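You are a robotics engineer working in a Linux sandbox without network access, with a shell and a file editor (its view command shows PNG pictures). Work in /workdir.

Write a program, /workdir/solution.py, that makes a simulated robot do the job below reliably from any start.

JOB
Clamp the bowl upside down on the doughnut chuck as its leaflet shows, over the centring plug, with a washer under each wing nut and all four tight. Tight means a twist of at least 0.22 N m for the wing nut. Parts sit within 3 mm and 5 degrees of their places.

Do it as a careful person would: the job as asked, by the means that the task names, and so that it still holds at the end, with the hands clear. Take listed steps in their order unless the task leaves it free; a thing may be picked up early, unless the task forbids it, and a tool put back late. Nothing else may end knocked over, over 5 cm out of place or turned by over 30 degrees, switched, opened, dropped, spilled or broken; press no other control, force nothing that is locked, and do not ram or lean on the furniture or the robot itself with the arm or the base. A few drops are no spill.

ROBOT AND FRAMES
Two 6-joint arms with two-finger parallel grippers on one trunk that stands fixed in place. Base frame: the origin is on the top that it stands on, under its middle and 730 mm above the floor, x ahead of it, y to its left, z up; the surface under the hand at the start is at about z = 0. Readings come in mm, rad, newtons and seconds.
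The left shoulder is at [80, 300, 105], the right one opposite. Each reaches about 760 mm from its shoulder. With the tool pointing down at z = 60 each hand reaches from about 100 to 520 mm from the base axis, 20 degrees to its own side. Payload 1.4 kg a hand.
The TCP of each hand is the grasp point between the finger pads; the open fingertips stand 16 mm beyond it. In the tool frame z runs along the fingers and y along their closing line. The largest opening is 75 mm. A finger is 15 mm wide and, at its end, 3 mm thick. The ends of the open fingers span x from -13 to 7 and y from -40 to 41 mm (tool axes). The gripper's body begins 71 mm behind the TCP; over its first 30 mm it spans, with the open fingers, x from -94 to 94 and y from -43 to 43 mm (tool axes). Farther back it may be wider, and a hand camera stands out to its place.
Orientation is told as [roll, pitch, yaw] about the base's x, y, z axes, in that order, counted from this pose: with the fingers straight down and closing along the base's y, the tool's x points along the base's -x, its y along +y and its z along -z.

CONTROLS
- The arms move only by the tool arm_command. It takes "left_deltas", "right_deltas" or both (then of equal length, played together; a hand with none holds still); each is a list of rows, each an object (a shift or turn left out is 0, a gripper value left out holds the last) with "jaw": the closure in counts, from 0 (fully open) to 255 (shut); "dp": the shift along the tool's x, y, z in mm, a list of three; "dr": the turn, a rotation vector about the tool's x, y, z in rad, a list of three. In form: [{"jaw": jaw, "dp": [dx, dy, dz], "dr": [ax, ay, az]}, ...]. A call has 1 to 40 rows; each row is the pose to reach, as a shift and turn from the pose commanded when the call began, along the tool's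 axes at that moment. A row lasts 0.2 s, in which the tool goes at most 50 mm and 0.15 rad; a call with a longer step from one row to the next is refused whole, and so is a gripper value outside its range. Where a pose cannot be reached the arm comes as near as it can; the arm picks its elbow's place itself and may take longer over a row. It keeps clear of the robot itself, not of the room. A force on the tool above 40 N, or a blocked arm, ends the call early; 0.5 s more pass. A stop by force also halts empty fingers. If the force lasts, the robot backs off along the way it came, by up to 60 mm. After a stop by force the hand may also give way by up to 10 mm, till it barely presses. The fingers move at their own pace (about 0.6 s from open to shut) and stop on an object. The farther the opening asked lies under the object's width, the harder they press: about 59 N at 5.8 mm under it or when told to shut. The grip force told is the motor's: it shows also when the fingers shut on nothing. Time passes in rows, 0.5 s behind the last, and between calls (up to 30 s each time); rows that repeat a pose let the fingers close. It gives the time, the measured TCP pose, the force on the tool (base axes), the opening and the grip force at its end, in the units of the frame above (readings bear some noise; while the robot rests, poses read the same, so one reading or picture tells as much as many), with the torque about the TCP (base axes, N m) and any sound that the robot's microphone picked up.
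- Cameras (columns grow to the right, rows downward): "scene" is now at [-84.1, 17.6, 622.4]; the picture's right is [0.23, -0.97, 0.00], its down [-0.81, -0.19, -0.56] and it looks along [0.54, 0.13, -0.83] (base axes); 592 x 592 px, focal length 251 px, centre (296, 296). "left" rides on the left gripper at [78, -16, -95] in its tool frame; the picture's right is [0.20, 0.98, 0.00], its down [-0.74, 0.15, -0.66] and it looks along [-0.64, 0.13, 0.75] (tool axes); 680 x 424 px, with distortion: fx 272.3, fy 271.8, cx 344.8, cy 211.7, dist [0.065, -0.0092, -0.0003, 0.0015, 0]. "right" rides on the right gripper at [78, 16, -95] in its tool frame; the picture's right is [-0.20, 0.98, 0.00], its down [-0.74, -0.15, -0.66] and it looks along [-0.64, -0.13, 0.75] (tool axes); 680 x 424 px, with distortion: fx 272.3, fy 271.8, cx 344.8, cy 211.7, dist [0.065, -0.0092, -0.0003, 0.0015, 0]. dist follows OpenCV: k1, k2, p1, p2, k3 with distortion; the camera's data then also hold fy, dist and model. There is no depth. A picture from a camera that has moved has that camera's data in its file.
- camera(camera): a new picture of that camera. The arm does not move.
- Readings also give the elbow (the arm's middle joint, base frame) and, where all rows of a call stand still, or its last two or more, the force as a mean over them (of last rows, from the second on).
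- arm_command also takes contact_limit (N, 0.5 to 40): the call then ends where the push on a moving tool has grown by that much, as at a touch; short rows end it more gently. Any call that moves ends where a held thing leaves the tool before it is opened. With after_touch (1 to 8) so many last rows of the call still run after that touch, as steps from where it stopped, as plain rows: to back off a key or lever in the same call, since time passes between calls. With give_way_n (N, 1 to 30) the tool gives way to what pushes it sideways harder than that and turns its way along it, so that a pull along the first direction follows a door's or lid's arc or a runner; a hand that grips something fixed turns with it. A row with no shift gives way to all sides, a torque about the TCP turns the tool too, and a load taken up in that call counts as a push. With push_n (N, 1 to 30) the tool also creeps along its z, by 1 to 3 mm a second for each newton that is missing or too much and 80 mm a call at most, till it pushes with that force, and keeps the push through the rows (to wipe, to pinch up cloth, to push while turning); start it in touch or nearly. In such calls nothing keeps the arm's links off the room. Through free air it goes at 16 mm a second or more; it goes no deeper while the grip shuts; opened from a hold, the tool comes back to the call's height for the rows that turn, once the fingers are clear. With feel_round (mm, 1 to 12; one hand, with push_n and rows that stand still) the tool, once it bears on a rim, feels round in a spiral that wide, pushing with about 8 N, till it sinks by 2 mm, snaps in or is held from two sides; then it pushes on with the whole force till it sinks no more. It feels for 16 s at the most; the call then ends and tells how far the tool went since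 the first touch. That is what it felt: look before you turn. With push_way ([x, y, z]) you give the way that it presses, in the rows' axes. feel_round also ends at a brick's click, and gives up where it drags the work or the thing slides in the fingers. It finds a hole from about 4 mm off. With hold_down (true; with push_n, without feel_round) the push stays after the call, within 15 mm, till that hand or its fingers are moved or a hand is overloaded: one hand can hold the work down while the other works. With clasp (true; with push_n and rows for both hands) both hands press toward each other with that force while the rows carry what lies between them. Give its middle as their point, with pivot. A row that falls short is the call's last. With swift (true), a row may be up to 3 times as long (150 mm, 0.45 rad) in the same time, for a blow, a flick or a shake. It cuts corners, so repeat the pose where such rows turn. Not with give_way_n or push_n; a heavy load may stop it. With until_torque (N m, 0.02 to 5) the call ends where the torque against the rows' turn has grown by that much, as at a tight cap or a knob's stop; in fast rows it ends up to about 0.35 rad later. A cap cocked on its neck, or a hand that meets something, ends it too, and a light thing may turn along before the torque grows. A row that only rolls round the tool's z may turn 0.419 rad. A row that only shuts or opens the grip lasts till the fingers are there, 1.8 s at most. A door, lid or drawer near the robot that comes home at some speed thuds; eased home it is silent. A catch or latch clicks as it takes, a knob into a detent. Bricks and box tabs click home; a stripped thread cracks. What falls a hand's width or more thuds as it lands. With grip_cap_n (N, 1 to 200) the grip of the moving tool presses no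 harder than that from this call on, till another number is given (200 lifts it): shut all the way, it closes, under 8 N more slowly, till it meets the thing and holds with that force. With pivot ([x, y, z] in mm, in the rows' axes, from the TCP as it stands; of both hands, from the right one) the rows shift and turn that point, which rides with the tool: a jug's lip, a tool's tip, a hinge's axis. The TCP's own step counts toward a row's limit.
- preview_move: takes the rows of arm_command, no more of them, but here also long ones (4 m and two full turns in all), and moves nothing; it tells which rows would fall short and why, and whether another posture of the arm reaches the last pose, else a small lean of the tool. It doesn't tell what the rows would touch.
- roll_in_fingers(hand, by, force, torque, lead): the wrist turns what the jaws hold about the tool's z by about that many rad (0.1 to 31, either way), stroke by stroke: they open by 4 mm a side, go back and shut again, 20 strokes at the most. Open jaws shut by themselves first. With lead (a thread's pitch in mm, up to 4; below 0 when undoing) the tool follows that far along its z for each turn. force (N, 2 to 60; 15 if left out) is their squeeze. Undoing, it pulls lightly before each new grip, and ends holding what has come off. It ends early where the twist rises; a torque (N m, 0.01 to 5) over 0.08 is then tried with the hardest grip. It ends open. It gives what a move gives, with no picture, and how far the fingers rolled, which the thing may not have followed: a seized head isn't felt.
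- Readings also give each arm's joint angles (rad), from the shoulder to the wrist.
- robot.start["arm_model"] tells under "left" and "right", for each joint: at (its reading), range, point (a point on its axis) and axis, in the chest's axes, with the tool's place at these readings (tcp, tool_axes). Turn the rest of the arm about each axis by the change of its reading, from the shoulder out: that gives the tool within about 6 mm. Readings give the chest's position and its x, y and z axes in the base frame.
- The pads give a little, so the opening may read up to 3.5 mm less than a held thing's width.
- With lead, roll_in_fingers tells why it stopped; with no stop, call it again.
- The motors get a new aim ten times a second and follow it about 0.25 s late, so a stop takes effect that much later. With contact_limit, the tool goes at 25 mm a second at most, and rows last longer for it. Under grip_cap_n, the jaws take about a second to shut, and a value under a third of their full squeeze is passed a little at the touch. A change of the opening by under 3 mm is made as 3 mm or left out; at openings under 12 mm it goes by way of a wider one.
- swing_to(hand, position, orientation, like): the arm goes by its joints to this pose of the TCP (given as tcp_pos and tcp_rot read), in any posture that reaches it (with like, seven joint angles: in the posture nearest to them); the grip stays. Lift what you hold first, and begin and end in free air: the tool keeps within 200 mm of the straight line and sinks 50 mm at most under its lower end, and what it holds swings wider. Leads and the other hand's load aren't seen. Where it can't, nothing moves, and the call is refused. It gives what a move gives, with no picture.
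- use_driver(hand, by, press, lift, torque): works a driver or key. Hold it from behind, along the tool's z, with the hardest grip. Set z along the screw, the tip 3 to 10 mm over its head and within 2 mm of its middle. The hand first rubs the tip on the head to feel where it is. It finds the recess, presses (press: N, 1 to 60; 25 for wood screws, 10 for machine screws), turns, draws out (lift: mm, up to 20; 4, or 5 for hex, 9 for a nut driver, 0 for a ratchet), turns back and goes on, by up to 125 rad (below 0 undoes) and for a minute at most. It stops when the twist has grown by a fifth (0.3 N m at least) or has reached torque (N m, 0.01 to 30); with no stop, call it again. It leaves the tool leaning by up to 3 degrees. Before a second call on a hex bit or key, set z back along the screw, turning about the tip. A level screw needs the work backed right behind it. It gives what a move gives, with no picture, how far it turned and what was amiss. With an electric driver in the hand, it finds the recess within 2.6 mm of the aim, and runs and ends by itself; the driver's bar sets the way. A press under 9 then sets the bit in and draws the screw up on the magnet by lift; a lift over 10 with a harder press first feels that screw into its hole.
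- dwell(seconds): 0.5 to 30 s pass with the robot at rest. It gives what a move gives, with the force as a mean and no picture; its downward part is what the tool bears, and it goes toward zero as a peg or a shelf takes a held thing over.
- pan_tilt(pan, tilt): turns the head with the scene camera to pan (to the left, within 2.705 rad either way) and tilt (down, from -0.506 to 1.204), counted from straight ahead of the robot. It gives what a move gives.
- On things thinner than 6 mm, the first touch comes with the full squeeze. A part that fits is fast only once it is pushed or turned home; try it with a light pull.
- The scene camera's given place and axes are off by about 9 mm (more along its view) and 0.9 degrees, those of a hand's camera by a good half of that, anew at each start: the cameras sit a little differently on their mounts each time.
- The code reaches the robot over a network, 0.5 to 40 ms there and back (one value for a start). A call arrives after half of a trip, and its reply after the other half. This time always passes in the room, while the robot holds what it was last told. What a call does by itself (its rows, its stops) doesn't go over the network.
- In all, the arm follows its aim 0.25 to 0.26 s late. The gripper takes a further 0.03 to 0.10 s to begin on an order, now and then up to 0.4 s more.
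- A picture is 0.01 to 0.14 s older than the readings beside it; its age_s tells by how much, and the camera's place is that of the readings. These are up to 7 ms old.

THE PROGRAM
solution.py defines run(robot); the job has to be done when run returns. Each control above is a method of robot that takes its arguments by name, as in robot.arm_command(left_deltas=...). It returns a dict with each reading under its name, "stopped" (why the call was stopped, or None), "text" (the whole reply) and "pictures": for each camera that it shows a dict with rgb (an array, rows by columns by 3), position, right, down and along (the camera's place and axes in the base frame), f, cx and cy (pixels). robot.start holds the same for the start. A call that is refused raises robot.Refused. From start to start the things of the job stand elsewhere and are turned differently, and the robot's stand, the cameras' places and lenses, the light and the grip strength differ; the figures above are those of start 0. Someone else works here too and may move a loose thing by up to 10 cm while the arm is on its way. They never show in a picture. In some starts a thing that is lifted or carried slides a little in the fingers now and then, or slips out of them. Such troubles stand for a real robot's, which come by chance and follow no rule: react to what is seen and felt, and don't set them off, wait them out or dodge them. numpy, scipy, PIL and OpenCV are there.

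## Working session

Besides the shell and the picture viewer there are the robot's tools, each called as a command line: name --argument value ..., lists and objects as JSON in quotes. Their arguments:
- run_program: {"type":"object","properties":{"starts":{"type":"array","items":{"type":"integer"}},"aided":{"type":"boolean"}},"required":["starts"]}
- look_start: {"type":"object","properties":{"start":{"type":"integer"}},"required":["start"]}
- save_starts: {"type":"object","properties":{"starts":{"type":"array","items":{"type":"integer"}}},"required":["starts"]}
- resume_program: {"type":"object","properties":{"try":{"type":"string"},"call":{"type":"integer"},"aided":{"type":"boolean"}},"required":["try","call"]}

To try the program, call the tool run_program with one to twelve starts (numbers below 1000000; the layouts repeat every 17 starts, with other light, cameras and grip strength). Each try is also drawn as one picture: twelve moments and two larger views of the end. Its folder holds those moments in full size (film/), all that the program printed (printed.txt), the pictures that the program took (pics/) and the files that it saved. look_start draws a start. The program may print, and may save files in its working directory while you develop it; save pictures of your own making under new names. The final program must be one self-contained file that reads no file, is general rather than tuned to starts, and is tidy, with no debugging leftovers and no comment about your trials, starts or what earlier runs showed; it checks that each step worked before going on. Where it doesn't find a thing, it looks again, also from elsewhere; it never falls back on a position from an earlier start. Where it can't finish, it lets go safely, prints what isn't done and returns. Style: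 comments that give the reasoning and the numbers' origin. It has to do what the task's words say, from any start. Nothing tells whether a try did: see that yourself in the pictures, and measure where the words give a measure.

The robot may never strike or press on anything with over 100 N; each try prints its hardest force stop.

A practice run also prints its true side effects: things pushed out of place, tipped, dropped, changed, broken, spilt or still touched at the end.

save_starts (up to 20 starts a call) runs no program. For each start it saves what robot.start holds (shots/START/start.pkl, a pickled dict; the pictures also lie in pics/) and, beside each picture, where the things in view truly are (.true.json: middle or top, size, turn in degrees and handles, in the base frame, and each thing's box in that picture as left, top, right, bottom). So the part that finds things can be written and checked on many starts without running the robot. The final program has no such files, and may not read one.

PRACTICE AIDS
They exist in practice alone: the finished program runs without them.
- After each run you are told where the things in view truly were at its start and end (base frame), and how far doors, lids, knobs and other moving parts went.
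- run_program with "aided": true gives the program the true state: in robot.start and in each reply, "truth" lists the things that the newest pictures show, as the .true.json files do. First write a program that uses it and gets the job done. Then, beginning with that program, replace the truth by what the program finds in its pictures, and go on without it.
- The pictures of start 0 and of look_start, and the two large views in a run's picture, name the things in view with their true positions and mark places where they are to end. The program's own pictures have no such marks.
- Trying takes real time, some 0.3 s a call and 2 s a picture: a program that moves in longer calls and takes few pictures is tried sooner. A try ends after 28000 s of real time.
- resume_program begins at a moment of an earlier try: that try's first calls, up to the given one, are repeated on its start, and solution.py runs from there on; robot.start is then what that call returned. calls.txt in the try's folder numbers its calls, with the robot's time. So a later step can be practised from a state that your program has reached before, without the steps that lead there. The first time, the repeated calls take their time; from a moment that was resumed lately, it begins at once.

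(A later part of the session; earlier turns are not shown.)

```bash
cd /workdir; cat src/h_calib.py src/i_look.py src/j_survey.py
```

```text
# ---------------------------------------------------------------- calibration

HEAD_SPREAD = np.r_[5, 5, 13, np.full(3, 0.01)]  # the scene camera sits about 9 mm and 0.9 degrees off


def turned(T):
    """Takes steps from the axes of T to those it is given in."""
    return np.kron(np.eye(2), T[:3, :3])


def camera_pose(picture):
    T = shift(*picture["position"])
    T[:3, :3] = Rotation.from_matrix(np.c_[picture["right"], picture["down"], picture["along"]]).as_matrix()
    return T


class Eye:
    """Where a camera was for one picture, as a function of the errors that are being fitted."""

    def __init__(self, picture, arm=None):
        self.told, self.name = camera_pose(picture), arm.side if arm else "scene"
        if arm:
            self.q, self.slack, self.mount = arm.q, arm.slack, arm.mount

    def on_tool(self, errors):
        return self.mount @ nudge(errors[..., MOUNT])

    def pose(self, errors):
        if self.name == "scene":
            return self.told @ nudge(errors)
        return true_tool(self.name, errors, self.q, self.slack) @ self.on_tool(errors)


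def with_slopes(function, errors):
    """A pose that depends on the errors, and its steps per error along its own axes."""
    poses = function(errors + 1e-5 * np.eye(len(errors) + 1, len(errors), -1))
    return poses[0], step_of(inv(poses[0]) @ poses[1:]).T / 1e-5


class Calibration:
    """Fits the errors of both arms and of all cameras, and the places of things, to all sightings.

    The hands truly lie centimetres from where they are read, but always by the same rule, so a
    thing seen from many postures tells that rule. A sighting's thing is None for the fingers.
    """

    def __init__(self, arms):
        self.errors = {"left": arms["left"].errors, "right": arms["right"].errors, "scene": np.zeros(6)}
        n = len(ARM_GUESS)
        self.spans = {"left": slice(0, n), "right": slice(n, 2 * n), "scene": slice(2 * n, 2 * n + 6)}
        self.sightings = []
        self.spread = np.diag(np.r_[ARM_SPREAD, ARM_SPREAD, HEAD_SPREAD] ** 2)

    def enter(self, thing):
        self.spans[thing] = slice(len(self.spread), len(self.spread) + 6)
        self.spread = block_diag(self.spread, np.diag(thing.spread ** 2))

    def camera(self, eye, on_tool=False):
        return with_slopes(eye.on_tool if on_tool else eye.pose, self.errors[eye.name])

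    def relative(self, eye, camera, pose, thing):
        """A pose in the camera's frame, and its steps per unknown."""
        T, slopes = inv(camera[0]) @ pose, camera[1]
        J = np.zeros((6, len(self.spread)))
        J[:, self.spans[eye.name]] = -slopes
        J[:3, self.spans[eye.name]] += np.cross(place(T), slopes[3:].T).T
        if thing is not None:
            J[:, self.spans[thing]] = turned(camera[0]).T
        return T, J

    @staticmethod
    def floor(eye, kind, T):
        """What no fit explains: play in the arm, and edges that blur by a quarter of a pixel."""
        sight, blur = place(T), 0.25 / 270 * np.linalg.norm(place(T)) / kind.shape.radius
        play = 1.5 if eye.name == "scene" else 0.2 + 0.0007 * np.linalg.norm(sight)
        return block_diag(play ** 2 * np.eye(3) + blur ** 2 * np.outer(sight, sight), (0.002 + 1.5 * blur) ** 2 * np.eye(3))

    def expect(self, eye, kind, pose, thing=None, on_tool=False):
        """Where a thing should show in a picture, with the covariance."""
        T, J = self.relative(eye, self.camera(eye, on_tool), pose, thing)
        return T, J @ self.spread @ J.T + self.floor(eye, kind, T)

    def add(self, eye, kind, thing, fit):
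        whiten = np.linalg.inv(np.linalg.cholesky(np.eye(6) + fit.slope @ self.floor(eye, kind, fit.pose) @ fit.slope.T))
        self.sightings.append((eye, thing, fit.pose, whiten @ fit.slope, whiten @ fit.miss))

    def adjust(self, rounds=2):
        things = [key for key in self.spans if isinstance(key, Thing)]
        prior = np.concatenate([ARM_SPREAD, ARM_SPREAD, HEAD_SPREAD] + [thing.spread for thing in things]) ** -2.0
        for count in range(rounds):
            pull = np.concatenate([ARM_GUESS - self.errors["left"], ARM_GUESS - self.errors["right"], -self.errors["scene"]]
                                  + [gap(thing.pose, thing.guess) for thing in things])
            camera = functools.lru_cache(None)(self.camera)
            slopes, misses = [], []
            for eye, thing, seen, slope, miss in self.sightings:
                T, J = self.relative(eye, camera(eye, thing is None), thing.pose if thing else np.eye(4), thing)
                slopes.append(slope @ J)
                misses.append(miss - slope @ gap(seen, T))
            J, misses, step = np.vstack(slopes), np.concatenate(misses), None
            for _ in range(4):
                # A sighting that the others contradict loses its say.
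                w = 1.0 if step is None else np.repeat(1 / (1 + ((misses - J @ step).reshape(-1, 6) ** 2).sum(1) / 16), 6)
                normal = J.T * w @ J + np.diag(prior)
                step = np.linalg.solve(normal, J.T * w @ misses + prior * pull)
            for name, errors in self.errors.items():
                errors += step[self.spans[name]]
            for thing in things:
                thing.pose = moved(thing.pose, step[self.spans[thing]])
        self.spread = np.linalg.inv(normal)
        self.residuals = np.linalg.norm((misses - J @ step).reshape(-1, 6), axis=1)


# ---------------------------------------------------------------- looking for things

# robot: its own parts that are in the way; fits: of the things that were sighted in the picture
Shot = collections.namedtuple("Shot", "eye view robot fits")
LIMBS = [(link, Shape(brick(low, high))) for link, low, high in ARM_BOXES]
MAST = Shape(rod(55, 0, 75, 12), rod(30, 75, 450, 8))


class Lookout(Bench):
    """Takes pictures, finds things in them, and keeps the calibration up to date."""

    def __init__(self, robot):
        super().__init__(robot)
        self.robot = robot
        self.calibration = Calibration(self.arms)

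    def shoot(self, arm=None):
        name = arm.side if arm else "scene"
        return self.develop(self.robot.camera(camera=name)["pictures"][name], arm)

    def develop(self, picture, arm):
        shot = Shot(Eye(picture, arm), View.of(picture), [], {})
        if arm:
            self.sight_fingers(shot, arm)
            tool = inv(shot.eye.on_tool(arm.errors))
            shot.robot.append((hand_shape(arm.width), tool))
            if arm.held is not None:
                shot.robot.append((arm.held.shape, tool @ arm.hold))
        back = inv(self.camera(shot))
        shot.robot.append((MAST, back))
        for other in self.arms.values():
            if other is not arm:
                shot.robot.extend((shape, back @ other.links(other.q)[link]) for link, shape in LIMBS)
        return shot

    def sight_fingers(self, shot, arm):
        """The fingers in the picture tell how the camera sits on the hand. A few sightings are enough."""
        count = sum(thing is None and eye.name == arm.side for eye, thing, *_ in self.calibration.sightings)
        if arm.held is None and count < 8:
            kind = fingers(arm.width)
            guess, spread = self.calibration.expect(shot.eye, kind, np.eye(4), on_tool=True)
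            fit = shot.view.locate(kind, [guess], spread, [(Shape(PALM), guess)], self.rng)
            if fit and fit.support > 0.5:
                self.calibration.add(shot.eye, kind, None, fit)
                self.calibration.adjust()

    def camera(self, shot):
        return shot.eye.pose(self.calibration.errors[shot.eye.name])

    def blockers(self, shot, but=None):
        back = inv(self.camera(shot))
        return shot.robot + [(thing.kind.shape, back @ thing.pose) for thing in self.things if thing is not but]

    def tinted(self, shot, kind, T):
        """Does the surface differ from the bench around it as this kind's does?"""
        a, b, c = apply(T, kind.shape.triangles[kind.shape.facing(place(inv(T)))]).swapaxes(0, 1)
        area = np.linalg.norm(np.cross(b - a, c - a), axis=1)
        inside = self.rng.choice((a + b + c) / 3, 60, p=area / area.sum())
        around = apply(T, 1.35 * kind.shape.radius * rot(Z, np.arange(40))[:, :3, X])
        colours = []
        for points in (inside, around):
            columns, rows = shot.view.project(points[shot.view.shows(points)]).astype(int).T
            colours.append(np.median(shot.view.lab[rows, columns], axis=0))
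        return (colours[0] - colours[1]) @ kind.tint > 1

    def scan(self, shot, kind, floor=0.0, count=6):
        """Likely poses of a kind on a level surface, from matching its plan with the picture as seen from above."""
        camera, view = self.camera(shot), shot.view
        scale = 1.2 * (camera[Z, 3] - floor) / view.focal[0]
        x, y = np.meshgrid(*[np.arange(-230, 231) * scale + at for at in place(camera)[:2] + 130 * scale * camera[:2, Z]])
        height = floor + {CHUCK: CHUCK_TOP, BOWL: 5}.get(kind, kind.rests[0][Z, 3] + kind.shape.middle[Z] * (kind is not NUT))
        points = apply(inv(camera), np.dstack([x, y, np.full(x.shape, height)]))
        above = View(cv2.remap(view.lab, view.project(points).astype(np.float32), None, cv2.INTER_LINEAR), (1, 1), (0, 0))
        above.grain = view.grain
        free = view.in_sight(points[1::3, 1::3], self.blockers(shot))
        above.tensor[..., 1:] *= cv2.resize(cv2.erode(free.astype(np.uint8), None), x.shape)[..., None]
        poses = [T @ rest for rest in kind.rests for T in kind.headings(2 if kind is RING else max(0.07, 2.5 * scale / kind.shape.radius))]
        scores = []
        for T in poses:
            points, along, weights = kind.shape.outline(apply(inv(T), [(10, 10, 1e4)])[0], 70)
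            normals = np.cross(along @ T[:3, :3].T, UP)[:, :2]
            scores.append(above.match(230 + apply(T, points)[:, :2] / scale, normals, weights, np.array([230, 230])))
        which, score = np.argmax(scores, axis=0), np.max(scores, axis=0)
        for _ in range(count):
            _, best, _, (column, row) = cv2.minMaxLoc(score)
            cv2.circle(score, (column, row), int(0.7 * kind.shape.radius / scale), 0, -1)
            yield shift(x[row, column], y[row, column], floor) @ poses[which[row, column]]

    def scan_for_leaflet(self, shot, count=6):
        """It has no plan to speak of, so its face is tried all over the bench, in strides of 90 mm."""
        back, view, options = inv(self.camera(shot)), shot.view, []
        for x, y, yaw in itertools.product(range(200, 1000, 90), range(-720, 721, 90), np.arange(-180, 60, 6) * DEG):
            T = back @ shift(x, y) @ rot(Z, yaw)
            if place(inv(T @ SHEET))[Z] > 150 and view.shows(apply(T, [LEAFLET.shape.middle]))[0]:
                _, pixels, normals, weights, shown = view.trace(LEAFLET.shape, T, [], 80)
                _, score, _, at = cv2.minMaxLoc(view.match(pixels, normals, weights, np.array([14, 14])))
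                middle = apply(T, [LEAFLET.shape.middle])
                slide = view.motion(middle, place(T))[0, :, :3] @ back[:3, :2]
                options.append((score * shown, shift(*np.linalg.solve(slide, np.subtract(at, 14))) @ inv(back) @ T))
        return [pose for _, pose in sorted(options, key=lambda o: -o[0])[:count]]

    def spot(self, shot, kind, floor=0.0, count=6):
        """Things of a kind that a picture shows and that are not known yet, as fits, the best first."""
        back, blockers, fits = inv(self.camera(shot)), self.blockers(shot), []
        spread = turned(back) @ np.diag(kind.spread(15 if kind is LEAFLET else 4, 0.08) ** 2) @ turned(back).T
        for pose in self.scan_for_leaflet(shot) if kind is LEAFLET else self.scan(shot, kind, floor, count):
            guesses = back @ pose @ (kind.headings(0.2) if kind is CHUCK else [np.eye(4)])
            fit = shot.view.locate(kind, guesses, spread + Calibration.floor(shot.eye, kind, guesses[0]), blockers, self.rng, 2)
            if fit and fit.shown > 0.4 and (kind.tint is None or self.tinted(shot, kind, fit.pose)):
                fits.append(fit)
        return sorted(fits, key=lambda fit: -fit.merit)


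# ---------------------------------------------------------------- knowing where everything is

# In the order in which they hide each other least.
STOCK = {LEAFLET: 1, RING: 1, CHUCK: 1, BOARD: 1, BOWL: 1, PLUG: 1, REST: 1, WASHER: 4, NUT: 4}
SPOTS = np.array([(x, y, 0) for x in range(-50, 900, 50) for y in range(-750, 751, 50)], float)


class Survey(Lookout):
    """Keeps the list of things true: sights them in every picture, and searches for those that are missing."""

    def __init__(self, robot):
        super().__init__(robot)
        self.leads = []                   # (merit, kind, pose) of what may be a missing thing
        self.seen = np.zeros(len(SPOTS))  # how well each spot of the bench has been searched
        self.lost_at = {}                 # where a kind was last known to be

    def enter(self, kind, pose, spread):
        self.things.append(Thing(kind, pose, spread))
        self.calibration.enter(self.things[-1])
        return self.things[-1]

    def lose(self, thing):
        if thing in self.things:
            self.things.remove(thing)
        self.lost_at[thing.kind] = thing.middle
        self.seen[:] = 0

    def missing(self, kind):
        return STOCK[kind] - len(self.all_of(kind)) - sum(arm.held is kind for arm in self.arms.values())

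    def record(self, shot, thing, fit):
        shot.fits[thing] = fit
        self.calibration.add(shot.eye, thing.kind, thing, fit)
        thing.misses = 0
        if shot.eye.name != "scene":
            thing.sights.append(unit(thing.middle - place(self.camera(shot))))

    def adopt(self, shot, kind, fit):
        """Enter a thing that was spotted, as resting on a level surface."""
        pose = self.camera(shot) @ fit.pose
        if kind.give is FLAT:
            pose = level(pose)
            pose[Z, 3] = 0
        thing = self.enter(kind, pose, kind.spread(40, 1.0))
        self.record(shot, thing, fit)
        self.calibration.adjust()
        return thing

    def sight(self, shot, thing):
        """Fit a known thing near where it should show. Bare bench gives a support near 0.1, clutter 0.3."""
        kind, blockers = thing.kind, self.blockers(shot, thing)
        guess, spread = self.calibration.expect(shot.eye, kind, thing.pose, thing)
        distance = np.linalg.norm(apply(guess, [kind.shape.middle]))
        shown = shot.view.trace(kind.shape, guess, blockers, 60)[-1]
        if distance > (300 if kind.small else 1000 if shot.eye.name == "scene" else 650) or shown < 0.35:
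            return
        doubt = np.sqrt(np.trace(spread[:3, :3]))
        fit = shot.view.locate(kind, [guess], spread, blockers, self.rng, tries=4 if doubt > 2 else 2)
        if fit and fit.merit > (0.28 if kind is NUT and doubt < 4 else 0.42):
            self.record(shot, thing, fit)
            if doubt > 4:
                self.calibration.adjust()
        elif shown > 0.75 and distance < 450:
            thing.misses += 1

    def look(self, arm=None):
        """Take a picture and learn from it where things are, where they have gone, and where to look for them."""
        shot = self.shoot(arm)
        for thing in sorted(self.things, key=lambda thing: (thing.kind.small, -len(thing.sights))):
            self.sight(shot, thing)
            if thing.misses >= 3 and not (thing.done or thing.kind.small or thing.kind in (CHUCK, LEAFLET)):
                self.lose(thing)
        if shot.fits:
            self.calibration.adjust(1)
        return shot

    def note_leads(self, shot, kinds):
        for kind in kinds:
            if self.missing(kind) > 0:
                self.leads += [(fit.merit, kind, self.camera(shot) @ fit.pose) for fit in self.spot(shot, kind, count=5)]

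    def look_at(self, target, distances, unlike=(), arm=None):
        """Look at a point with a hand's camera: from high above, where bare metal shows bright, but unlike earlier sights."""
        for farther in (1, 1.4, 2):
            options = []
            for arm in self.arms.values():
                if arm.held is None:
                    q, sight = self.viewpoints(arm, target, np.multiply(distances, farther), 45)
                    alike = np.max(sight @ np.reshape([*unlike, UP], (-1, 3)).T, axis=1, initial=-1)
                    cost = (np.arccos(-sight[:, Z]) + 1.5 * np.maximum(0.5 - np.arccos(alike.clip(-1, 1)), 0)
                            + 0.04 * np.linalg.norm(q - arm.q, axis=1))
                    options += [(cost[k], arm, q[k]) for k in np.argsort(cost)[:1]]
            if options:
                _, arm, q = min(options, key=lambda option: option[0])
                self.travel(arm, q, opening=OPEN, margin=35)
                return self.look(arm)
        return None

    def look_closely(self, kind, pose, unlike=()):
        return self.look_at(apply(pose, [kind.shape.middle])[0], (175, 215) if kind.small else (230, 300), unlike)

    def check(self, thing, sights=1):
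        """Look at a thing until it has been seen so often; lose it if three pictures do not show it."""
        tried = list(thing.sights)
        for _ in range(sights + 2):
            if len(thing.sights) >= sights or thing not in self.things:
                break
            shot = self.look_closely(thing.kind, thing.pose, tried)
            if shot:
                tried.append(unit(thing.middle - place(self.camera(shot))))
        if not thing.sights:
            self.lose(thing)
        return thing in self.things

    def search_further(self, kind):
        """Look at the part of the bench that is likeliest to hold the kind and has been searched least."""
        known = np.array([thing.middle for thing in self.things])
        near = self.lost_at.get(kind, np.median(known, axis=0))
        reach = np.min([np.linalg.norm(SPOTS - place(T), axis=1) for T in SHOULDER.values()], axis=0)
        likely = np.exp(-np.linalg.norm(SPOTS - near, axis=1) / 250) * (reach < 780) * (distance_to(self.obstacles(top=False), SPOTS) > 0)
        apart = np.linalg.norm(SPOTS[:, None] - SPOTS, axis=2)
        best = np.argmax(np.exp(-(apart / 110) ** 2) @ (likely * np.exp(-self.seen)))
        shot = self.look_at(SPOTS[best], (260, 330))
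        self.seen += np.exp(-(apart[best] / 80) ** 2)
        return shot

    def note_searched(self, shot):
        points = apply(inv(self.camera(shot)), SPOTS)
        shown = shot.view.in_sight(points, self.blockers(shot), border=20)
        self.seen += 3 * shown * (self.camera(shot)[Z, 3] / np.linalg.norm(points, axis=1)) ** 8

    def find(self, kind):
        """Search for one more thing of a kind: follow the best lead, or else look where no picture has looked."""
        for _ in range(24):
            self.leads = [(merit, k, pose) for merit, k, pose in self.leads if merit > (0.31 if k is NUT else 0.45)
                          and all(np.linalg.norm(place(pose) - thing.middle) > 1.3 * k.shape.radius for thing in self.all_of(k))]
            mine = [lead for lead in self.leads if lead[1] is kind]
            if mine:
                pose = max(mine, key=lambda lead: lead[0])[2]
                shot = self.look_closely(kind, pose)
            else:
                shot = self.search_further(kind)
            if shot:
                self.note_searched(shot)
                self.note_leads(shot, [other for other in (BOARD, BOWL, PLUG, REST) if other is not kind])
                for fit in self.spot(shot, kind):
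                    at = self.camera(shot) @ fit.pose
                    if fit.merit > (0.45 if kind is NUT else 0.58) and place(fit.pose)[Z] < 350:
                        if self.missing(kind) > 0 and all(np.linalg.norm(place(at) - thing.middle) > kind.shape.radius
                                                          for thing in self.all_of(kind)):
                            self.adopt(shot, kind, fit)
                    else:
                        self.leads.append((fit.merit, kind, at))
            if mine:
                self.leads = [lead for lead in self.leads if lead[1] is not kind or np.linalg.norm(place(lead[2] - pose)) > 25]
            if self.missing(kind) <= 0:
                return
        raise Setback(f"no {kind.name} to be found")

    def take_stock(self):
        """See to it that all things of the job are known."""
        for kind in (RING, CHUCK, BOARD, BOWL, PLUG, WASHER, NUT):
            if kind is WASHER and self.missing(kind) > 0:
                self.look_at_pegs()
            if self.missing(kind) > 0:
                self.find(kind)

    def look_at_pegs(self):
        board = self.all_of(BOARD)[0]
        self.check(board, 2)
        pegs = [board.pose @ shift(x, y, PEG_SHOULDER) for x, y, _ in PEGS]
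        washers = [self.enter(WASHER, pose, (1.5, 1.5, 0.5, 0.02, 0.02, 1e-3)) for pose in pegs
                   if all(np.linalg.norm(place(pose - washer.pose)) > 15 for washer in self.all_of(WASHER))]
        for washer in washers:
            self.check(washer)

    def overview(self):
        """Find the large things with the head's camera, before and after the arms have made way."""
        shots = [self.develop(self.robot.start["pictures"]["scene"], None)]
        for arm in self.arms.values():
            arm.follow([np.r_[arm.q[0], PARKED[1:]], PARKED])
        for pans in ((0.45, -0.45), (0, 0.9, -0.9)):
            for pan in pans:
                self.robot.pan_tilt(pan=pan, tilt=0.95)
                shots.append(self.shoot())
            for kind, enough in ((LEAFLET, 0.42), (RING, 0.6), (CHUCK, 0.55), (BOARD, 0.6), (BOWL, 0.6), (PLUG, 0.65), (REST, 0.55)):
                if self.missing(kind):
                    fits = [(fit, shot) for shot in shots for fit in self.spot(shot, kind, count=4)]
                    fits.sort(key=lambda pair: -pair[0].merit)
                    self.leads += [(fit.merit, kind, self.camera(shot) @ fit.pose) for fit, shot in fits]
                    if fits and fits[0][0].merit > enough:
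                        thing = self.adopt(fits[0][1], kind, fits[0][0])
                        for shot in shots:
                            if thing not in shot.fits:
                                self.sight(shot, thing)
            if not (self.missing(LEAFLET) or self.missing(CHUCK)):
                return
        raise Setback("the chuck and its leaflet are not to be seen")

    def calibrate(self, arm):
        """Look at the large things nearest to the arm from postures as unlike each other as can be."""
        postures = [arm.q]
        for count, rank in enumerate((0, 0, 1, 1, 2, 0, 1)):
            large = sorted((thing for thing in self.things if thing.kind in (CHUCK, RING, BOARD, BOWL, PLUG)),
                           key=lambda thing: np.linalg.norm(thing.middle - place(SHOULDER[arm.side])))
            for farther in (1, 1.4, 2):
                q, _ = self.viewpoints(arm, large[rank % len(large)].middle, np.multiply((230, 320), farther), 50)
                if len(q) > 5:
                    novelty = np.linalg.norm(q[:, None] - postures, axis=2).min(axis=1)
                    postures.append(q[np.argmax(novelty) if count else np.argmin(novelty)])
                    self.travel(arm, postures[-1], opening=30 if count == 1 else OPEN, margin=50)
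                    shot = self.look(arm)
                    if count > 2:
                        self.note_leads(shot, (RING, BOARD, BOWL, PLUG, REST, NUT))
                    break
```

```bash
cd /workdir; cat src/k_plan.py src/l_hands.py src/m_job.py; cat harness.py; cat sv.py
```

```text
# ---------------------------------------------------------------- choosing hands and grasps

# A place to put a thing or to take it from: its poses there, how high the hand comes straight down,
# and the cost of each pose.
Stop = collections.namedtuple("Stop", "poses rise extra")
Leg = collections.namedtuple("Leg", "arm thing take grasp width put")  # put: None for the thing's own place
STRIDE = 15 * DEG
ROUND = rot(Z, -STRIDE * np.arange(24))  # clockwise from above, as a nut goes on
RISE = 40.0
RELAY = 2.5  # the cost of putting a thing down on the way; a lean of 30 degrees costs 0.5 at each end


def alike(kind):
    """The turns of a thing that change nothing."""
    return ROUND[::24 // kind.turns] if kind.turns else ROUND


def lowered(kind, poses, height=0.0):
    """Poses shifted so that the thing's lowest point is at that height."""
    return shift(z=height - apply(poses, kind.shape.corners)[..., Z].min(axis=-1)) @ poses


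class Planner(Survey):
    """Finds the cheapest way to bring a thing to its place, if need be by putting it down and taking it anew."""

    def costs(self, arm, tools, rise, opening, but=None):
        """The cost of coming straight down to each tool pose; infinite where it cannot be done."""
        cost = np.full(tools.shape[:-2], np.inf)
        lean = np.pi - tilt_of(tools)
        near = (lean < 80 * DEG) & (np.linalg.norm(place(tools) - place(SHOULDER[arm.side]), axis=-1) < 790)
        q = arm.posture(np.stack([tools[near], shift(z=rise) @ tools[near]]))
        room = room_left(q).min(axis=0)
        near[near] = fine = room > 0.035
        if fine.any():
            F = arm.links(q[0, fine])
            centres, radii = arm_balls(arm.side, F, opening)
            # The fingertips may touch what they stand over; the bulkier a part, the farther it has to stay off.
            clear = distance_to(self.obstacles(arm, but), centres + 3.5 * UP) - 1.35 * radii
            bulk = np.minimum(clear[:, radii > 4].min(axis=1), own_clearance(F, centres, radii) - 5)
            cost[near] = np.where(np.minimum(clear.min(axis=1), bulk) > 0,
                                  0.03 / room[fine] + 3 / (np.abs(bulk) + 2) + 0.5 * (lean[near] / 0.52) ** 2, np.inf)
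        return cost

    def table(self, kind, stop, grasps, but=None):
        """Costs by arm, pose and grasp."""
        tools = stop.poses[:, None] @ grasps
        return np.array([self.costs(arm, tools, stop.rise, GRIPS[kind].opening, but) + np.reshape(stop.extra, (-1, 1))
                         for arm in self.arms.values()])

    def free_spots(self, kind, count):
        """Roomy spots on the bench. The top is convex, so it lies under all that is between the things and the robot's feet."""
        known = [place(thing.guess)[:2] for thing in self.calibration.spans if isinstance(thing, Thing) and thing.sights]
        bounds = ConvexHull(known + [place(T)[:2] for T in SHOULDER.values()]).equations
        spots = np.array(list(itertools.product(range(130, 640, 20), range(-500, 501, 20), [0.0])))
        room = np.minimum.reduce([distance_to(self.obstacles(top=False), spots + 5 * UP),
                                  20 - (spots[:, :2] @ bounds[:, :2].T + bounds[:, 2]).max(axis=1) + kind.shape.radius,
                                  *[np.linalg.norm(spots - place(T) * [1, 1, 0], axis=1) - 130 for T in SHOULDER.values()]])
        merit, chosen = np.minimum(room - kind.shape.radius, 70) - 0.08 * np.abs(spots[:, Y]), []
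        merit[room < kind.shape.radius + 10] = -np.inf
        while len(chosen) < count and merit.max() > -np.inf:
            chosen.append(spots[np.argmax(merit)])
            merit[np.linalg.norm(spots - chosen[-1], axis=1) < (70 if kind.small else 45)] = -np.inf
        return chosen

    def hubs(self, kind, count):
        """Ways to rest a thing on the bench, as pairs of stops: to put it there, and to take it again."""
        pairs = []
        for spot in self.free_spots(kind, count):
            for turn in kind.headings(2 * STRIDE):
                upright = shift(*spot) @ turn @ alike(kind)
                if kind is not NUT:
                    pairs.append([Stop(upright, RISE, 0)] * 2)
                    continue
                # No hand can turn a nut by the 96 degrees from lying to standing without meeting the
                # bench, but a nut that is let go up to 24 degrees askew falls back on its foot.
                tilts = np.repeat([-24, -16, -8, 0, 8, 16, 24], 2) * DEG
                askew = lowered(NUT, np.tile(upright, (7, 1, 1)) @ rot(X, tilts))
                pairs.append([Stop(askew, RISE, 8 * tilts ** 2), Stop(upright, RISE, 0)])
                pairs += [[Stop(shift(*spot) @ turn @ rest @ alike(NUT), RISE, 0)] * 2 for rest in NUT.rests[:2]]
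        return pairs

    def plan(self, things, goal_costs):
        """The first leg of the cheapest way for one of these things. goal_costs are by arm and grasp."""
        kind = things[0].kind
        grasps, arms = GRIPS[kind].grasps, list(self.arms.values())
        takes = np.array([self.table(kind, Stop(thing.pose @ alike(kind), RISE, 0), grasps, thing) for thing in things])
        for count in (0, 8, 40):
            hubs = self.hubs(kind, count)
            onward = goal_costs[None]
            if hubs:
                puts = [self.table(kind, put, grasps) for put, _ in hubs]
                down = np.array([table.min(axis=1) for table in puts])
                up = np.array([(table if put is take else self.table(kind, take, grasps)).min(axis=1)
                               for table, (put, take) in zip(puts, hubs)])
                for _ in range(3):
                    value = RELAY + (up + onward.min(axis=0)).min(axis=(1, 2))
                    onward = np.vstack([goal_costs[None], down + value[:, None, None]])
            total = takes + onward.min(axis=0)[:, None] + 2 * (GRIPS[kind].widths == BOSS)
            which, a, turn, g = np.unravel_index(np.argmin(total), total.shape)
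            if total.min() < (np.inf if count else 2 * RELAY):
                hub = np.argmin(onward[:, a, g]) - 1
                put = None if hub < 0 else hubs[hub][0].poses[np.argmin(puts[hub][a, :, g])]
                return Leg(arms[a], things[which], alike(kind)[turn], grasps[g], GRIPS[kind].widths[g], put)
        raise Setback(f"no way to bring the {kind.name} to its place")


# ---------------------------------------------------------------- taking and putting

class Hands(Planner):
    """Takes things up and puts them down, by what the hand's own camera shows just before."""

    def local(self, shot, thing):
        """A thing's pose as the arm will meet it: the arm's remaining error is the same for this picture."""
        return self.camera(shot) @ shot.fits[thing].pose if thing in shot.fits else thing.pose

    def approach(self, arm, tool, rise, opening=None):
        self.travel(arm, arm.posture(shift(z=rise) @ tool), opening)

    def rise(self, arm, height):
        """Straight up, and where the wrist runs out of travel, leaning."""
        q = arm.posture(between(arm.pose, shift(z=height) @ arm.pose, 4))
        q = q[np.isfinite(q).all(axis=1)]
        if len(q):
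            arm.follow(q)

    def holding(self, arm):
        return arm.held is not None and abs(arm.width - arm.held_width) < 0.25 * arm.held_width

    def check_hold(self, arm):
        if not self.holding(arm):
            raise Setback(f"the {arm.held.name} has slipped from the fingers")

    def pick(self, leg):
        arm, thing, kind = leg.arm, leg.thing, leg.thing.kind
        grip = GRIPS[kind]
        self.approach(arm, thing.pose @ leg.take @ leg.grasp, RISE, grip.opening)
        shot = self.look(arm)
        if thing not in shot.fits:
            # It is gone, or dim from this side. A look from elsewhere tells which.
            thing.sights.clear()
            if not self.check(thing):
                raise Setback(f"the {kind.name} is not where it was")
            self.approach(arm, thing.pose @ leg.take @ leg.grasp, RISE, grip.opening)
        pose = self.local(shot, thing) @ leg.take
        tool = pose @ leg.grasp
        tips = (0, 0, TIP)
        arm.glide(shift(z=12) @ tool)
        arm.settle(shift(z=12) @ tool, tips, within=1.0, tries=5)
        # Fingers that have to come that near the bench are set on it: the joints are soft enough for that.
        lowest = apply(tool, [(x, 0, TIP) for x in (-FINGER_EDGE, FINGER_EDGE)])[:, Z].min()
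        arm.glide(shift(z=-lowest - 2) @ tool if lowest < 2 else tool, stride=4)
        if lowest >= 2:
            arm.settle(tool, tips, within=1.5, height=0.9, angle=0.03, tries=3)
        arm.shut(grip.squeeze)
        self.things.remove(thing)
        self.lost_at[kind] = thing.middle
        # The pads centre the thing and square it; where it lies along them stays as it was.
        arm.held, arm.hold, arm.held_width = kind, inv(leg.grasp), arm.width
        arm.hold[[X, Z], 3] = (inv(arm.pose) @ pose)[[X, Z], 3]
        if abs(arm.width - leg.width) > 3.5:
            arm.open(grip.opening)
            self.rise(arm, RISE)
            self.doubt(kind, pose)
            raise Setback(f"the fingers closed to {arm.held_width:.0f} mm on the {kind.name}")
        self.rise(arm, RISE)
        self.check_hold(arm)

    def doubt(self, kind, pose):
        """Enter a thing that should be near a pose, and make sure of it."""
        thing = self.enter(kind, pose, kind.spread(3, 0.15) * [1, 1, 3, 3, 3, 1])
        return thing if self.check(thing) else None

    def look_in_hand(self, arm):
        """Take a picture, and find in it how the held thing lies in the fingers; it may have slid."""
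        shot = self.look(arm)
        tool, hand = inv(shot.eye.on_tool(arm.errors)), shot.robot[0]
        # It can swivel about the line between the pads, and slide along them.
        lever = np.eye(6)
        lever[:3, 3:] = np.cross(np.eye(3), place(arm.hold) - (0, 0, 10)).T
        root = turned(tool) @ lever * [1.2, 0.4, 1.2, 0.025, 0.05, 0.025]
        fits = [shot.view.locate(arm.held, [tool @ arm.hold], wide ** 2 * root @ root.T, [hand], self.rng, tries)
                for wide, tries in ((1, 2), (3, 6))]
        if None not in fits:
            fit = fits[1] if fits[1].support > fits[0].support + 0.06 else fits[0]
            if fit.support > 0.3:
                arm.hold = inv(tool) @ fit.pose
        return shot

    def let_go(self, arm, opening, rise=RISE):
        arm.open(opening)
        self.rise(arm, rise)

    def set_down(self, arm, pose):
        """Rest the held thing on the bench."""
        kind = arm.held
        self.approach(arm, pose @ inv(arm.hold), RISE)
        self.check_hold(arm)
        self.look_in_hand(arm)
        tool = pose @ inv(arm.hold)
        arm.glide(shift(z=6) @ tool)
        arm.glide(shift(z=-2) @ tool, stride=3)
        pose = arm.pose @ arm.hold
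        self.let_go(arm, GRIPS[kind].opening)
        # It settles in the nearest of its ways to rest.
        rests = kind.rests[:2] + kind.rests[-1:] if kind is NUT else [np.eye(4)]
        rest = max(rests, key=lambda rest: rest[Z, :3] @ pose[Z, :3])
        thing = self.enter(kind, shift(*place(pose)[:2]) @ rot(Z, heading(pose[:3, X])) @ shift(z=place(rest)[Z]) @ rest @ shift(*-place(rest) @ rest[:3, :3]),
                           (3, 3, 0.5, 0.03, 0.03, 0.15) if kind is NUT else kind.spread(3, 0.1))
        self.look(arm)
        self.check(thing, 2 if kind is NUT else 1)

    def set_aside(self, arm):
        """Put down a thing that lies badly in the fingers, wherever that can be done."""
        a = list(self.arms.values()).index(arm)
        stops = [put for put, _ in self.hubs(arm.held, 12)]
        costs = [self.table(arm.held, stop, inv(arm.hold)[None])[a, :, 0] for stop in stops]
        if not costs or np.isinf(np.concatenate(costs)).all():
            raise Setback(f"no room to put the {arm.held.name} down")
        self.set_down(arm, np.vstack([stop.poses for stop in stops])[np.argmin(np.concatenate(costs))])

    def fetch(self, kind, goal_costs):
        """Get a thing of this kind into the hand that can bring it to its place, and return that arm."""
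        for _ in range(5):
            self.take_stock()
            leg = self.plan([thing for thing in self.all_of(kind) if not thing.done], goal_costs)
            self.pick(leg)
            if leg.put is None:
                return leg.arm
            self.set_down(leg.arm, leg.put)
        raise Setback(f"the {kind.name} does not come to rest as it should")


# ---------------------------------------------------------------- the job

# Heights of a part's underside over the bench: where it would first touch if it were off its place,
# and where it is let go. The ring is let go early, because the inner finger would meet the bowl.
TOUCH = {PLUG: 58.5, BOWL: 57.0, RING: STUD_TOP, WASHER: STUD_TOP, NUT: STUD_TOP}
RELEASE = {PLUG: CHUCK_TOP - 1, BOWL: CHUCK_TOP - 1, RING: RING_SEAT + 6, WASHER: RING_SEAT + RING_THICKNESS + 4, NUT: STUD_TOP}
OVER_STUDS = STUD_TOP + 16
# A hole finds its stud from about a millimetre off, so further tries are spread that far apart.
PECKS = [(0, 0)] * 2 + [(r * np.cos(a), r * np.sin(a)) for r, a in zip(np.repeat([1.5, 2.8], [5, 7]), np.arange(12) * 2.4)]


class Job(Hands):
    @property
    def chuck(self):
        return self.all_of(CHUCK)[0]

    def goal(self, kind, at):
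        """The stop over the chuck's middle or over one of its studs."""
        poses = self.chuck.pose @ shift(at[X], at[Y], RELEASE[kind]) @ (ROUND if kind is NUT else alike(kind))
        return Stop(poses, OVER_STUDS - RELEASE[kind], 0)

    def goal_costs(self, kind, at, grasps):
        """By arm, pose and grasp. The more the tool leans, the flatter its camera sees the place."""
        goal = self.goal(kind, at)
        costs = self.table(kind, goal, grasps) + (0.8 if kind.small else 0.3) * ((np.pi - tilt_of(grasps)) / 0.52) ** 2
        if kind is NUT:
            strides = free_strides(costs)
            costs = np.where(strides >= 3, costs + 0.4 * (12 - strides), np.inf)
        return costs

    def bring_over(self, kind, at):
        """Fetch a part and hold it over its place. Returns the arm and the part's turn about the upright there."""
        arm = self.fetch(kind, self.goal_costs(kind, at, GRIPS[kind].grasps).min(axis=1))
        costs = self.goal_costs(kind, at, inv(arm.hold)[None])[list(self.arms.values()).index(arm), :, 0]
        if np.isinf(costs).all():
            raise Setback(f"the {kind.name} lies badly in the fingers")
        goal = self.goal(kind, at)
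        pose = goal.poses[np.argmin(costs)]
        self.approach(arm, pose @ inv(arm.hold), goal.rise)
        return arm, level(inv(self.chuck.pose) @ pose) @ shift(z=-RELEASE[kind])

    def aim(self, arm, on_chuck, peck):
        """Look, and bring the held part to just over its place. Returns that place at the bench's height."""
        self.check_hold(arm)
        shot = self.look_in_hand(arm)
        anchor = next((thing for thing in self.all_of(RING) if thing.done), self.chuck)
        near = apply(self.chuck.pose @ on_chuck, [TOUCH[arm.held] * UP])
        off = (apply(self.local(shot, anchor) @ inv(anchor.pose), near) - near)[0]
        target = shift(*off + [*peck, 0]) @ self.chuck.pose @ on_chuck
        above = shift(z=TOUCH[arm.held] + 4) @ target @ inv(arm.hold)
        arm.glide(above)
        arm.settle(above, place(arm.hold), within=0.5 if arm.held.small else 0.7)
        return target

    def lower(self, arm, target, height):
        """Lower the held part to a height, and tell by how much it stays above it."""
        arm.glide(shift(z=height) @ target @ inv(arm.hold), stride=3)
        return place(inv(target) @ arm.pose @ arm.hold)[Z] - height

    def seat(self, kind, at=(0, 0, 0)):
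        arm, on_chuck = self.bring_over(kind, at)
        for peck in PECKS:
            target = self.aim(arm, on_chuck, peck)
            # A part that is held up pushes the soft arm back by about a millimetre a newton.
            if self.lower(arm, target, TOUCH[kind] - 6) < 3.5 and self.lower(arm, target, RELEASE[kind]) < 4.5:
                break
            arm.glide(shift(z=TOUCH[kind] + 14) @ target @ inv(arm.hold))
        else:
            raise Setback(f"the {kind.name} does not go on")
        self.let_go(arm, arm.width + (7 if kind is RING else 12), OVER_STUDS - RELEASE[kind] + 5)
        height = {RING: RING_SEAT, WASHER: RING_SEAT + RING_THICKNESS}.get(kind, CHUCK_TOP)
        home = shift(z=height) @ self.chuck.pose @ on_chuck
        thing = self.enter(kind, home, (2, 2, 3, 0.03, 0.03, 0.01 if kind.turns else 1e-3))
        self.look(arm)
        if not self.check(thing, 2):
            raise Setback(f"the {kind.name} is not on the chuck")
        off = gap(home, thing.pose)
        if np.linalg.norm(off[:2]) > 2.5 or abs(off[Z]) > (5 if kind is WASHER else 2.5) or tilt_of(thing.pose) > 5 * DEG:
            raise Setback(f"the {kind.name} sits {np.linalg.norm(off[:3]):.0f} mm off its place")
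        thing.done = True


def free_strides(costs):
    """For each turn of a nut (the second axis), how many strides it can go on from there, half a turn at most."""
    return np.cumprod([np.roll(np.isfinite(costs), -k, axis=1) for k in range(13)], axis=0).sum(axis=0) - 1
"""Development wrapper: counts calls, checkpoints state, draws fits, compares with the truth."""
import types,sys,os,time,pickle,io,traceback; sys.path.insert(0,'/workdir')
import lib; from vis import *
cv2.setNumThreads(1)
NAMED={k:v for k,v in vars(lib).items() if isinstance(v,Kind)}
class Rec:
    def __init__(s,robot,n=0): s._r=robot;s.start=robot.start;s.n=n;s.last=robot.start;s.Refused=robot.Refused;s.truth=[];s.pic=None;s.t=0
    def __getattr__(s,name):
        if name.startswith('_'): raise AttributeError
        def f(**k):
            r=getattr(s._r,name)(**k);s.n+=1;s.t=r.get('time_s',s.t)
            if 'left_tcp_pos' in r: s.last=r
            if name=='camera': s.pic=r['pictures'][k['camera']];s.truth=r.get('truth',[])
            x=[l for l in r['text'].split('\n') if l and not l.startswith(('left_','right_','chest','head','time_s','stops so')) and 'joints allow' not in l]
            if name!='camera' and x: log('  >',x,r.get('left_joint angles'),r.get('right_joint angles'))
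            return r
        return f
RB=None
def log(*a):
    with open('log.txt','a') as f: print(RB.n if RB else '',*a,file=f)
def say(*a): log(*a); print(RB.n,*a)
class Pk(pickle.Pickler):
    def persistent_id(s,o):
        if isinstance(o,Rec): return 'robot'
        if isinstance(o,Kind): return next(k for k,v in NAMED.items() if v is o)
        if o is FLAT: return 'FLAT'
def save(job,path):
    with open(path,'wb') as f: Pk(f).dump(job)
def restore(path,robot=None):
    class U(pickle.Unpickler):
        def persistent_load(s,i): return robot if i=='robot' else getattr(lib,i)
    return U(open(path,'rb')).load()
def centre(t): return apply(t.pose,[[0,0,next((h for k,h in KINDS.values() if k is t.kind),0)]])[0]
def versus(t,truth):
    c=[u for u in truth if KINDS.get(u['name'],(0,))[0] is t.kind]
    if not c: return None
    u=min(c,key=lambda u:np.linalg.norm(centre(t)-u['centre'])); return centre(t)-u['centre'],u
def wrapm(cls,name,before=None,after=None):
    f=getattr(cls,name)
    def g(s,*a,**k):
        if before: before(s,*a,**k)
        r=f(s,*a,**k)
        if after: after(s,r,*a,**k)
        return r
    setattr(cls,name,g)
def hook(robot,n=0):
    global RB; RB=Rec(robot,n); os.makedirs('st',exist_ok=True)
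    def shot_before(s,arm=None): s._state=None
    def looked(s,shot,arm=None):
        im=bgr(RB.pic,2)
        for t in s.things:
            if t in shot.fits: draw(im,shot.view,t.kind,shot.fits[t].pose,s.blockers(shot,t),sc=2,n=300)
            elif t.misses: draw(im,shot.view,t.kind,inv(s.camera(shot))@t.pose,s.blockers(shot,t),(0,0,255),sc=2,n=100)
        cv2.imwrite(f'st/{RB.n:04d}.jpg',im[::-1,::-1] if arm else im,[1,80])
        log('look',shot.eye.name,*[f'{t.kind.name[:5]} {f.merit:.2f}' for t,f in shot.fits.items()],'| miss',*[t.kind.name[:5] for t in s.things if t.misses])
    wrapm(Survey,'look',after=looked)
    def preshoot(s,arm=None): pickle.dump(None,io.BytesIO()); save(s,'st/tmp.pkl')
    def shotdone(s,shot,arm=None): os.rename('st/tmp.pkl',f'st/{RB.n:04d}.pkl'); pickle.dump((pack(RB.pic),RB.truth),open(f'st/{RB.n:04d}.pic','wb'))
    wrapm(Lookout,'shoot',preshoot,shotdone)
    wrapm(Survey,'adopt',after=lambda s,t,shot,kind,fit:log('adopt',kind.name,f'{fit.merit:.2f}',centre(t)))
    wrapm(Survey,'lose',before=lambda s,t:say('lose',t.kind.name,centre(t)))
    wrapm(Survey,'find',before=lambda s,k:log('find',k.name))
    wrapm(Survey,'search_further',before=lambda s,k:log('search',k.name))
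    wrapm(Survey,'look_closely',before=lambda s,k,p,*a:log('close look',k.name,place(p)))
    def P(T): return f'{place(T)} lean {180-tilt_of(T)/DEG:.0f}'
    def planned(s,leg,things,g): log('plan',leg.arm.side,leg.thing.kind.name,P(leg.thing.pose@leg.take@leg.grasp),'w',leg.width,'->',None if leg.put is None else (P(leg.put@leg.grasp),f'tilt {tilt_of(leg.put)/DEG:.0f}'))
    wrapm(Planner,'plan',after=planned)
    wrapm(Arm,'shut',after=lambda a,r,f:log('shut',r,a.squeeze,P(a.pose)))
    wrapm(Arm,'settle',before=lambda a,*x,**k:setattr(a,'_n',RB.n),after=lambda a,r,*x,**k:log(f'settle {r:.2f} in {RB.n-a._n}'))
    def inhand(s,shot,arm):
        d=gap(arm._h,arm.hold); u=types.SimpleNamespace(kind=arm.held,pose=arm.pose@arm.hold); v=versus(u,RB.truth)
        log('in hand',d[:3],d[3:]/DEG,'vs truth',v and v[0]); path=f'st/{RB.n:04d}.jpg'; im=np.ascontiguousarray(cv2.imread(path)[::-1,::-1])
        draw(im,shot.view,arm.held,inv(shot.eye.on_tool(arm.errors))@arm.hold,shot.robot[:1],(255,255,0),2,300); cv2.imwrite(path,im[::-1,::-1],[1,80])
    wrapm(Hands,'look_in_hand',before=lambda s,a:setattr(a,'_h',a.hold.copy()),after=inhand)
    wrapm(Job,'lower',after=lambda s,r,a,t,h:log(f'lower to {h} stays {r:.1f}',a.exerted(place(a.hold))))
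    def seated(s,r,kind,at=0):
        t=s.things[-1]; v=versus(t,RB.truth); say('seated',kind.name,place(inv(s.chuck.pose)@t.pose),f'tilt {tilt_of(t.pose)/DEG:.1f}',v and (v[0],v[1]['tilt']))
    wrapm(Job,'seat',after=seated)
    return RB
class Replay:
    """Stands in for the robot at a stored shot."""
    def __init__(s,run,n): s.pic,s.truth=pickle.load(open(f'/workdir/runs/{run}/st/{n:04d}.pic','rb')); s.pic=unpack(s.pic)
    def camera(s,camera): return {'pictures':{camera:s.pic}}
def at_shot(run,n):
    r=Replay(run,n); j=restore(f'/workdir/runs/{run}/st/{n:04d}.pkl',r); out=[a for a in j.arms.values() if np.abs(a.q-PARKED).max()>.1]
    return j,(out[0] if out and r.pic['rgb'].shape[0]!=592 else None),r
def mark(j,tag=''): save(j,f'st/mark{RB.n}.pkl'); say('MARK',tag,f'robot {RB.t:.0f}s')
def resume(robot,run,n):
    rb=hook(robot,n); return restore(f'/workdir/runs/{run}/st/mark{n}.pkl',rb)
# sv.py run n1 n2 ... : montage of annotated shots
import sys; from vis import *
a=sys.argv[2:]; sc=float(a.pop(0)) if '.' in a[0] else .55
ims=[cv2.imread(f'runs/{sys.argv[1]}/st/{int(n):04d}.jpg') for n in a]
for im,n in zip(ims,a): cv2.putText(im,n,(10,40),0,1.3,(0,255,255),3)
tile(ims,2 if len(ims)<5 else 3,'view/c.png',sc)
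```

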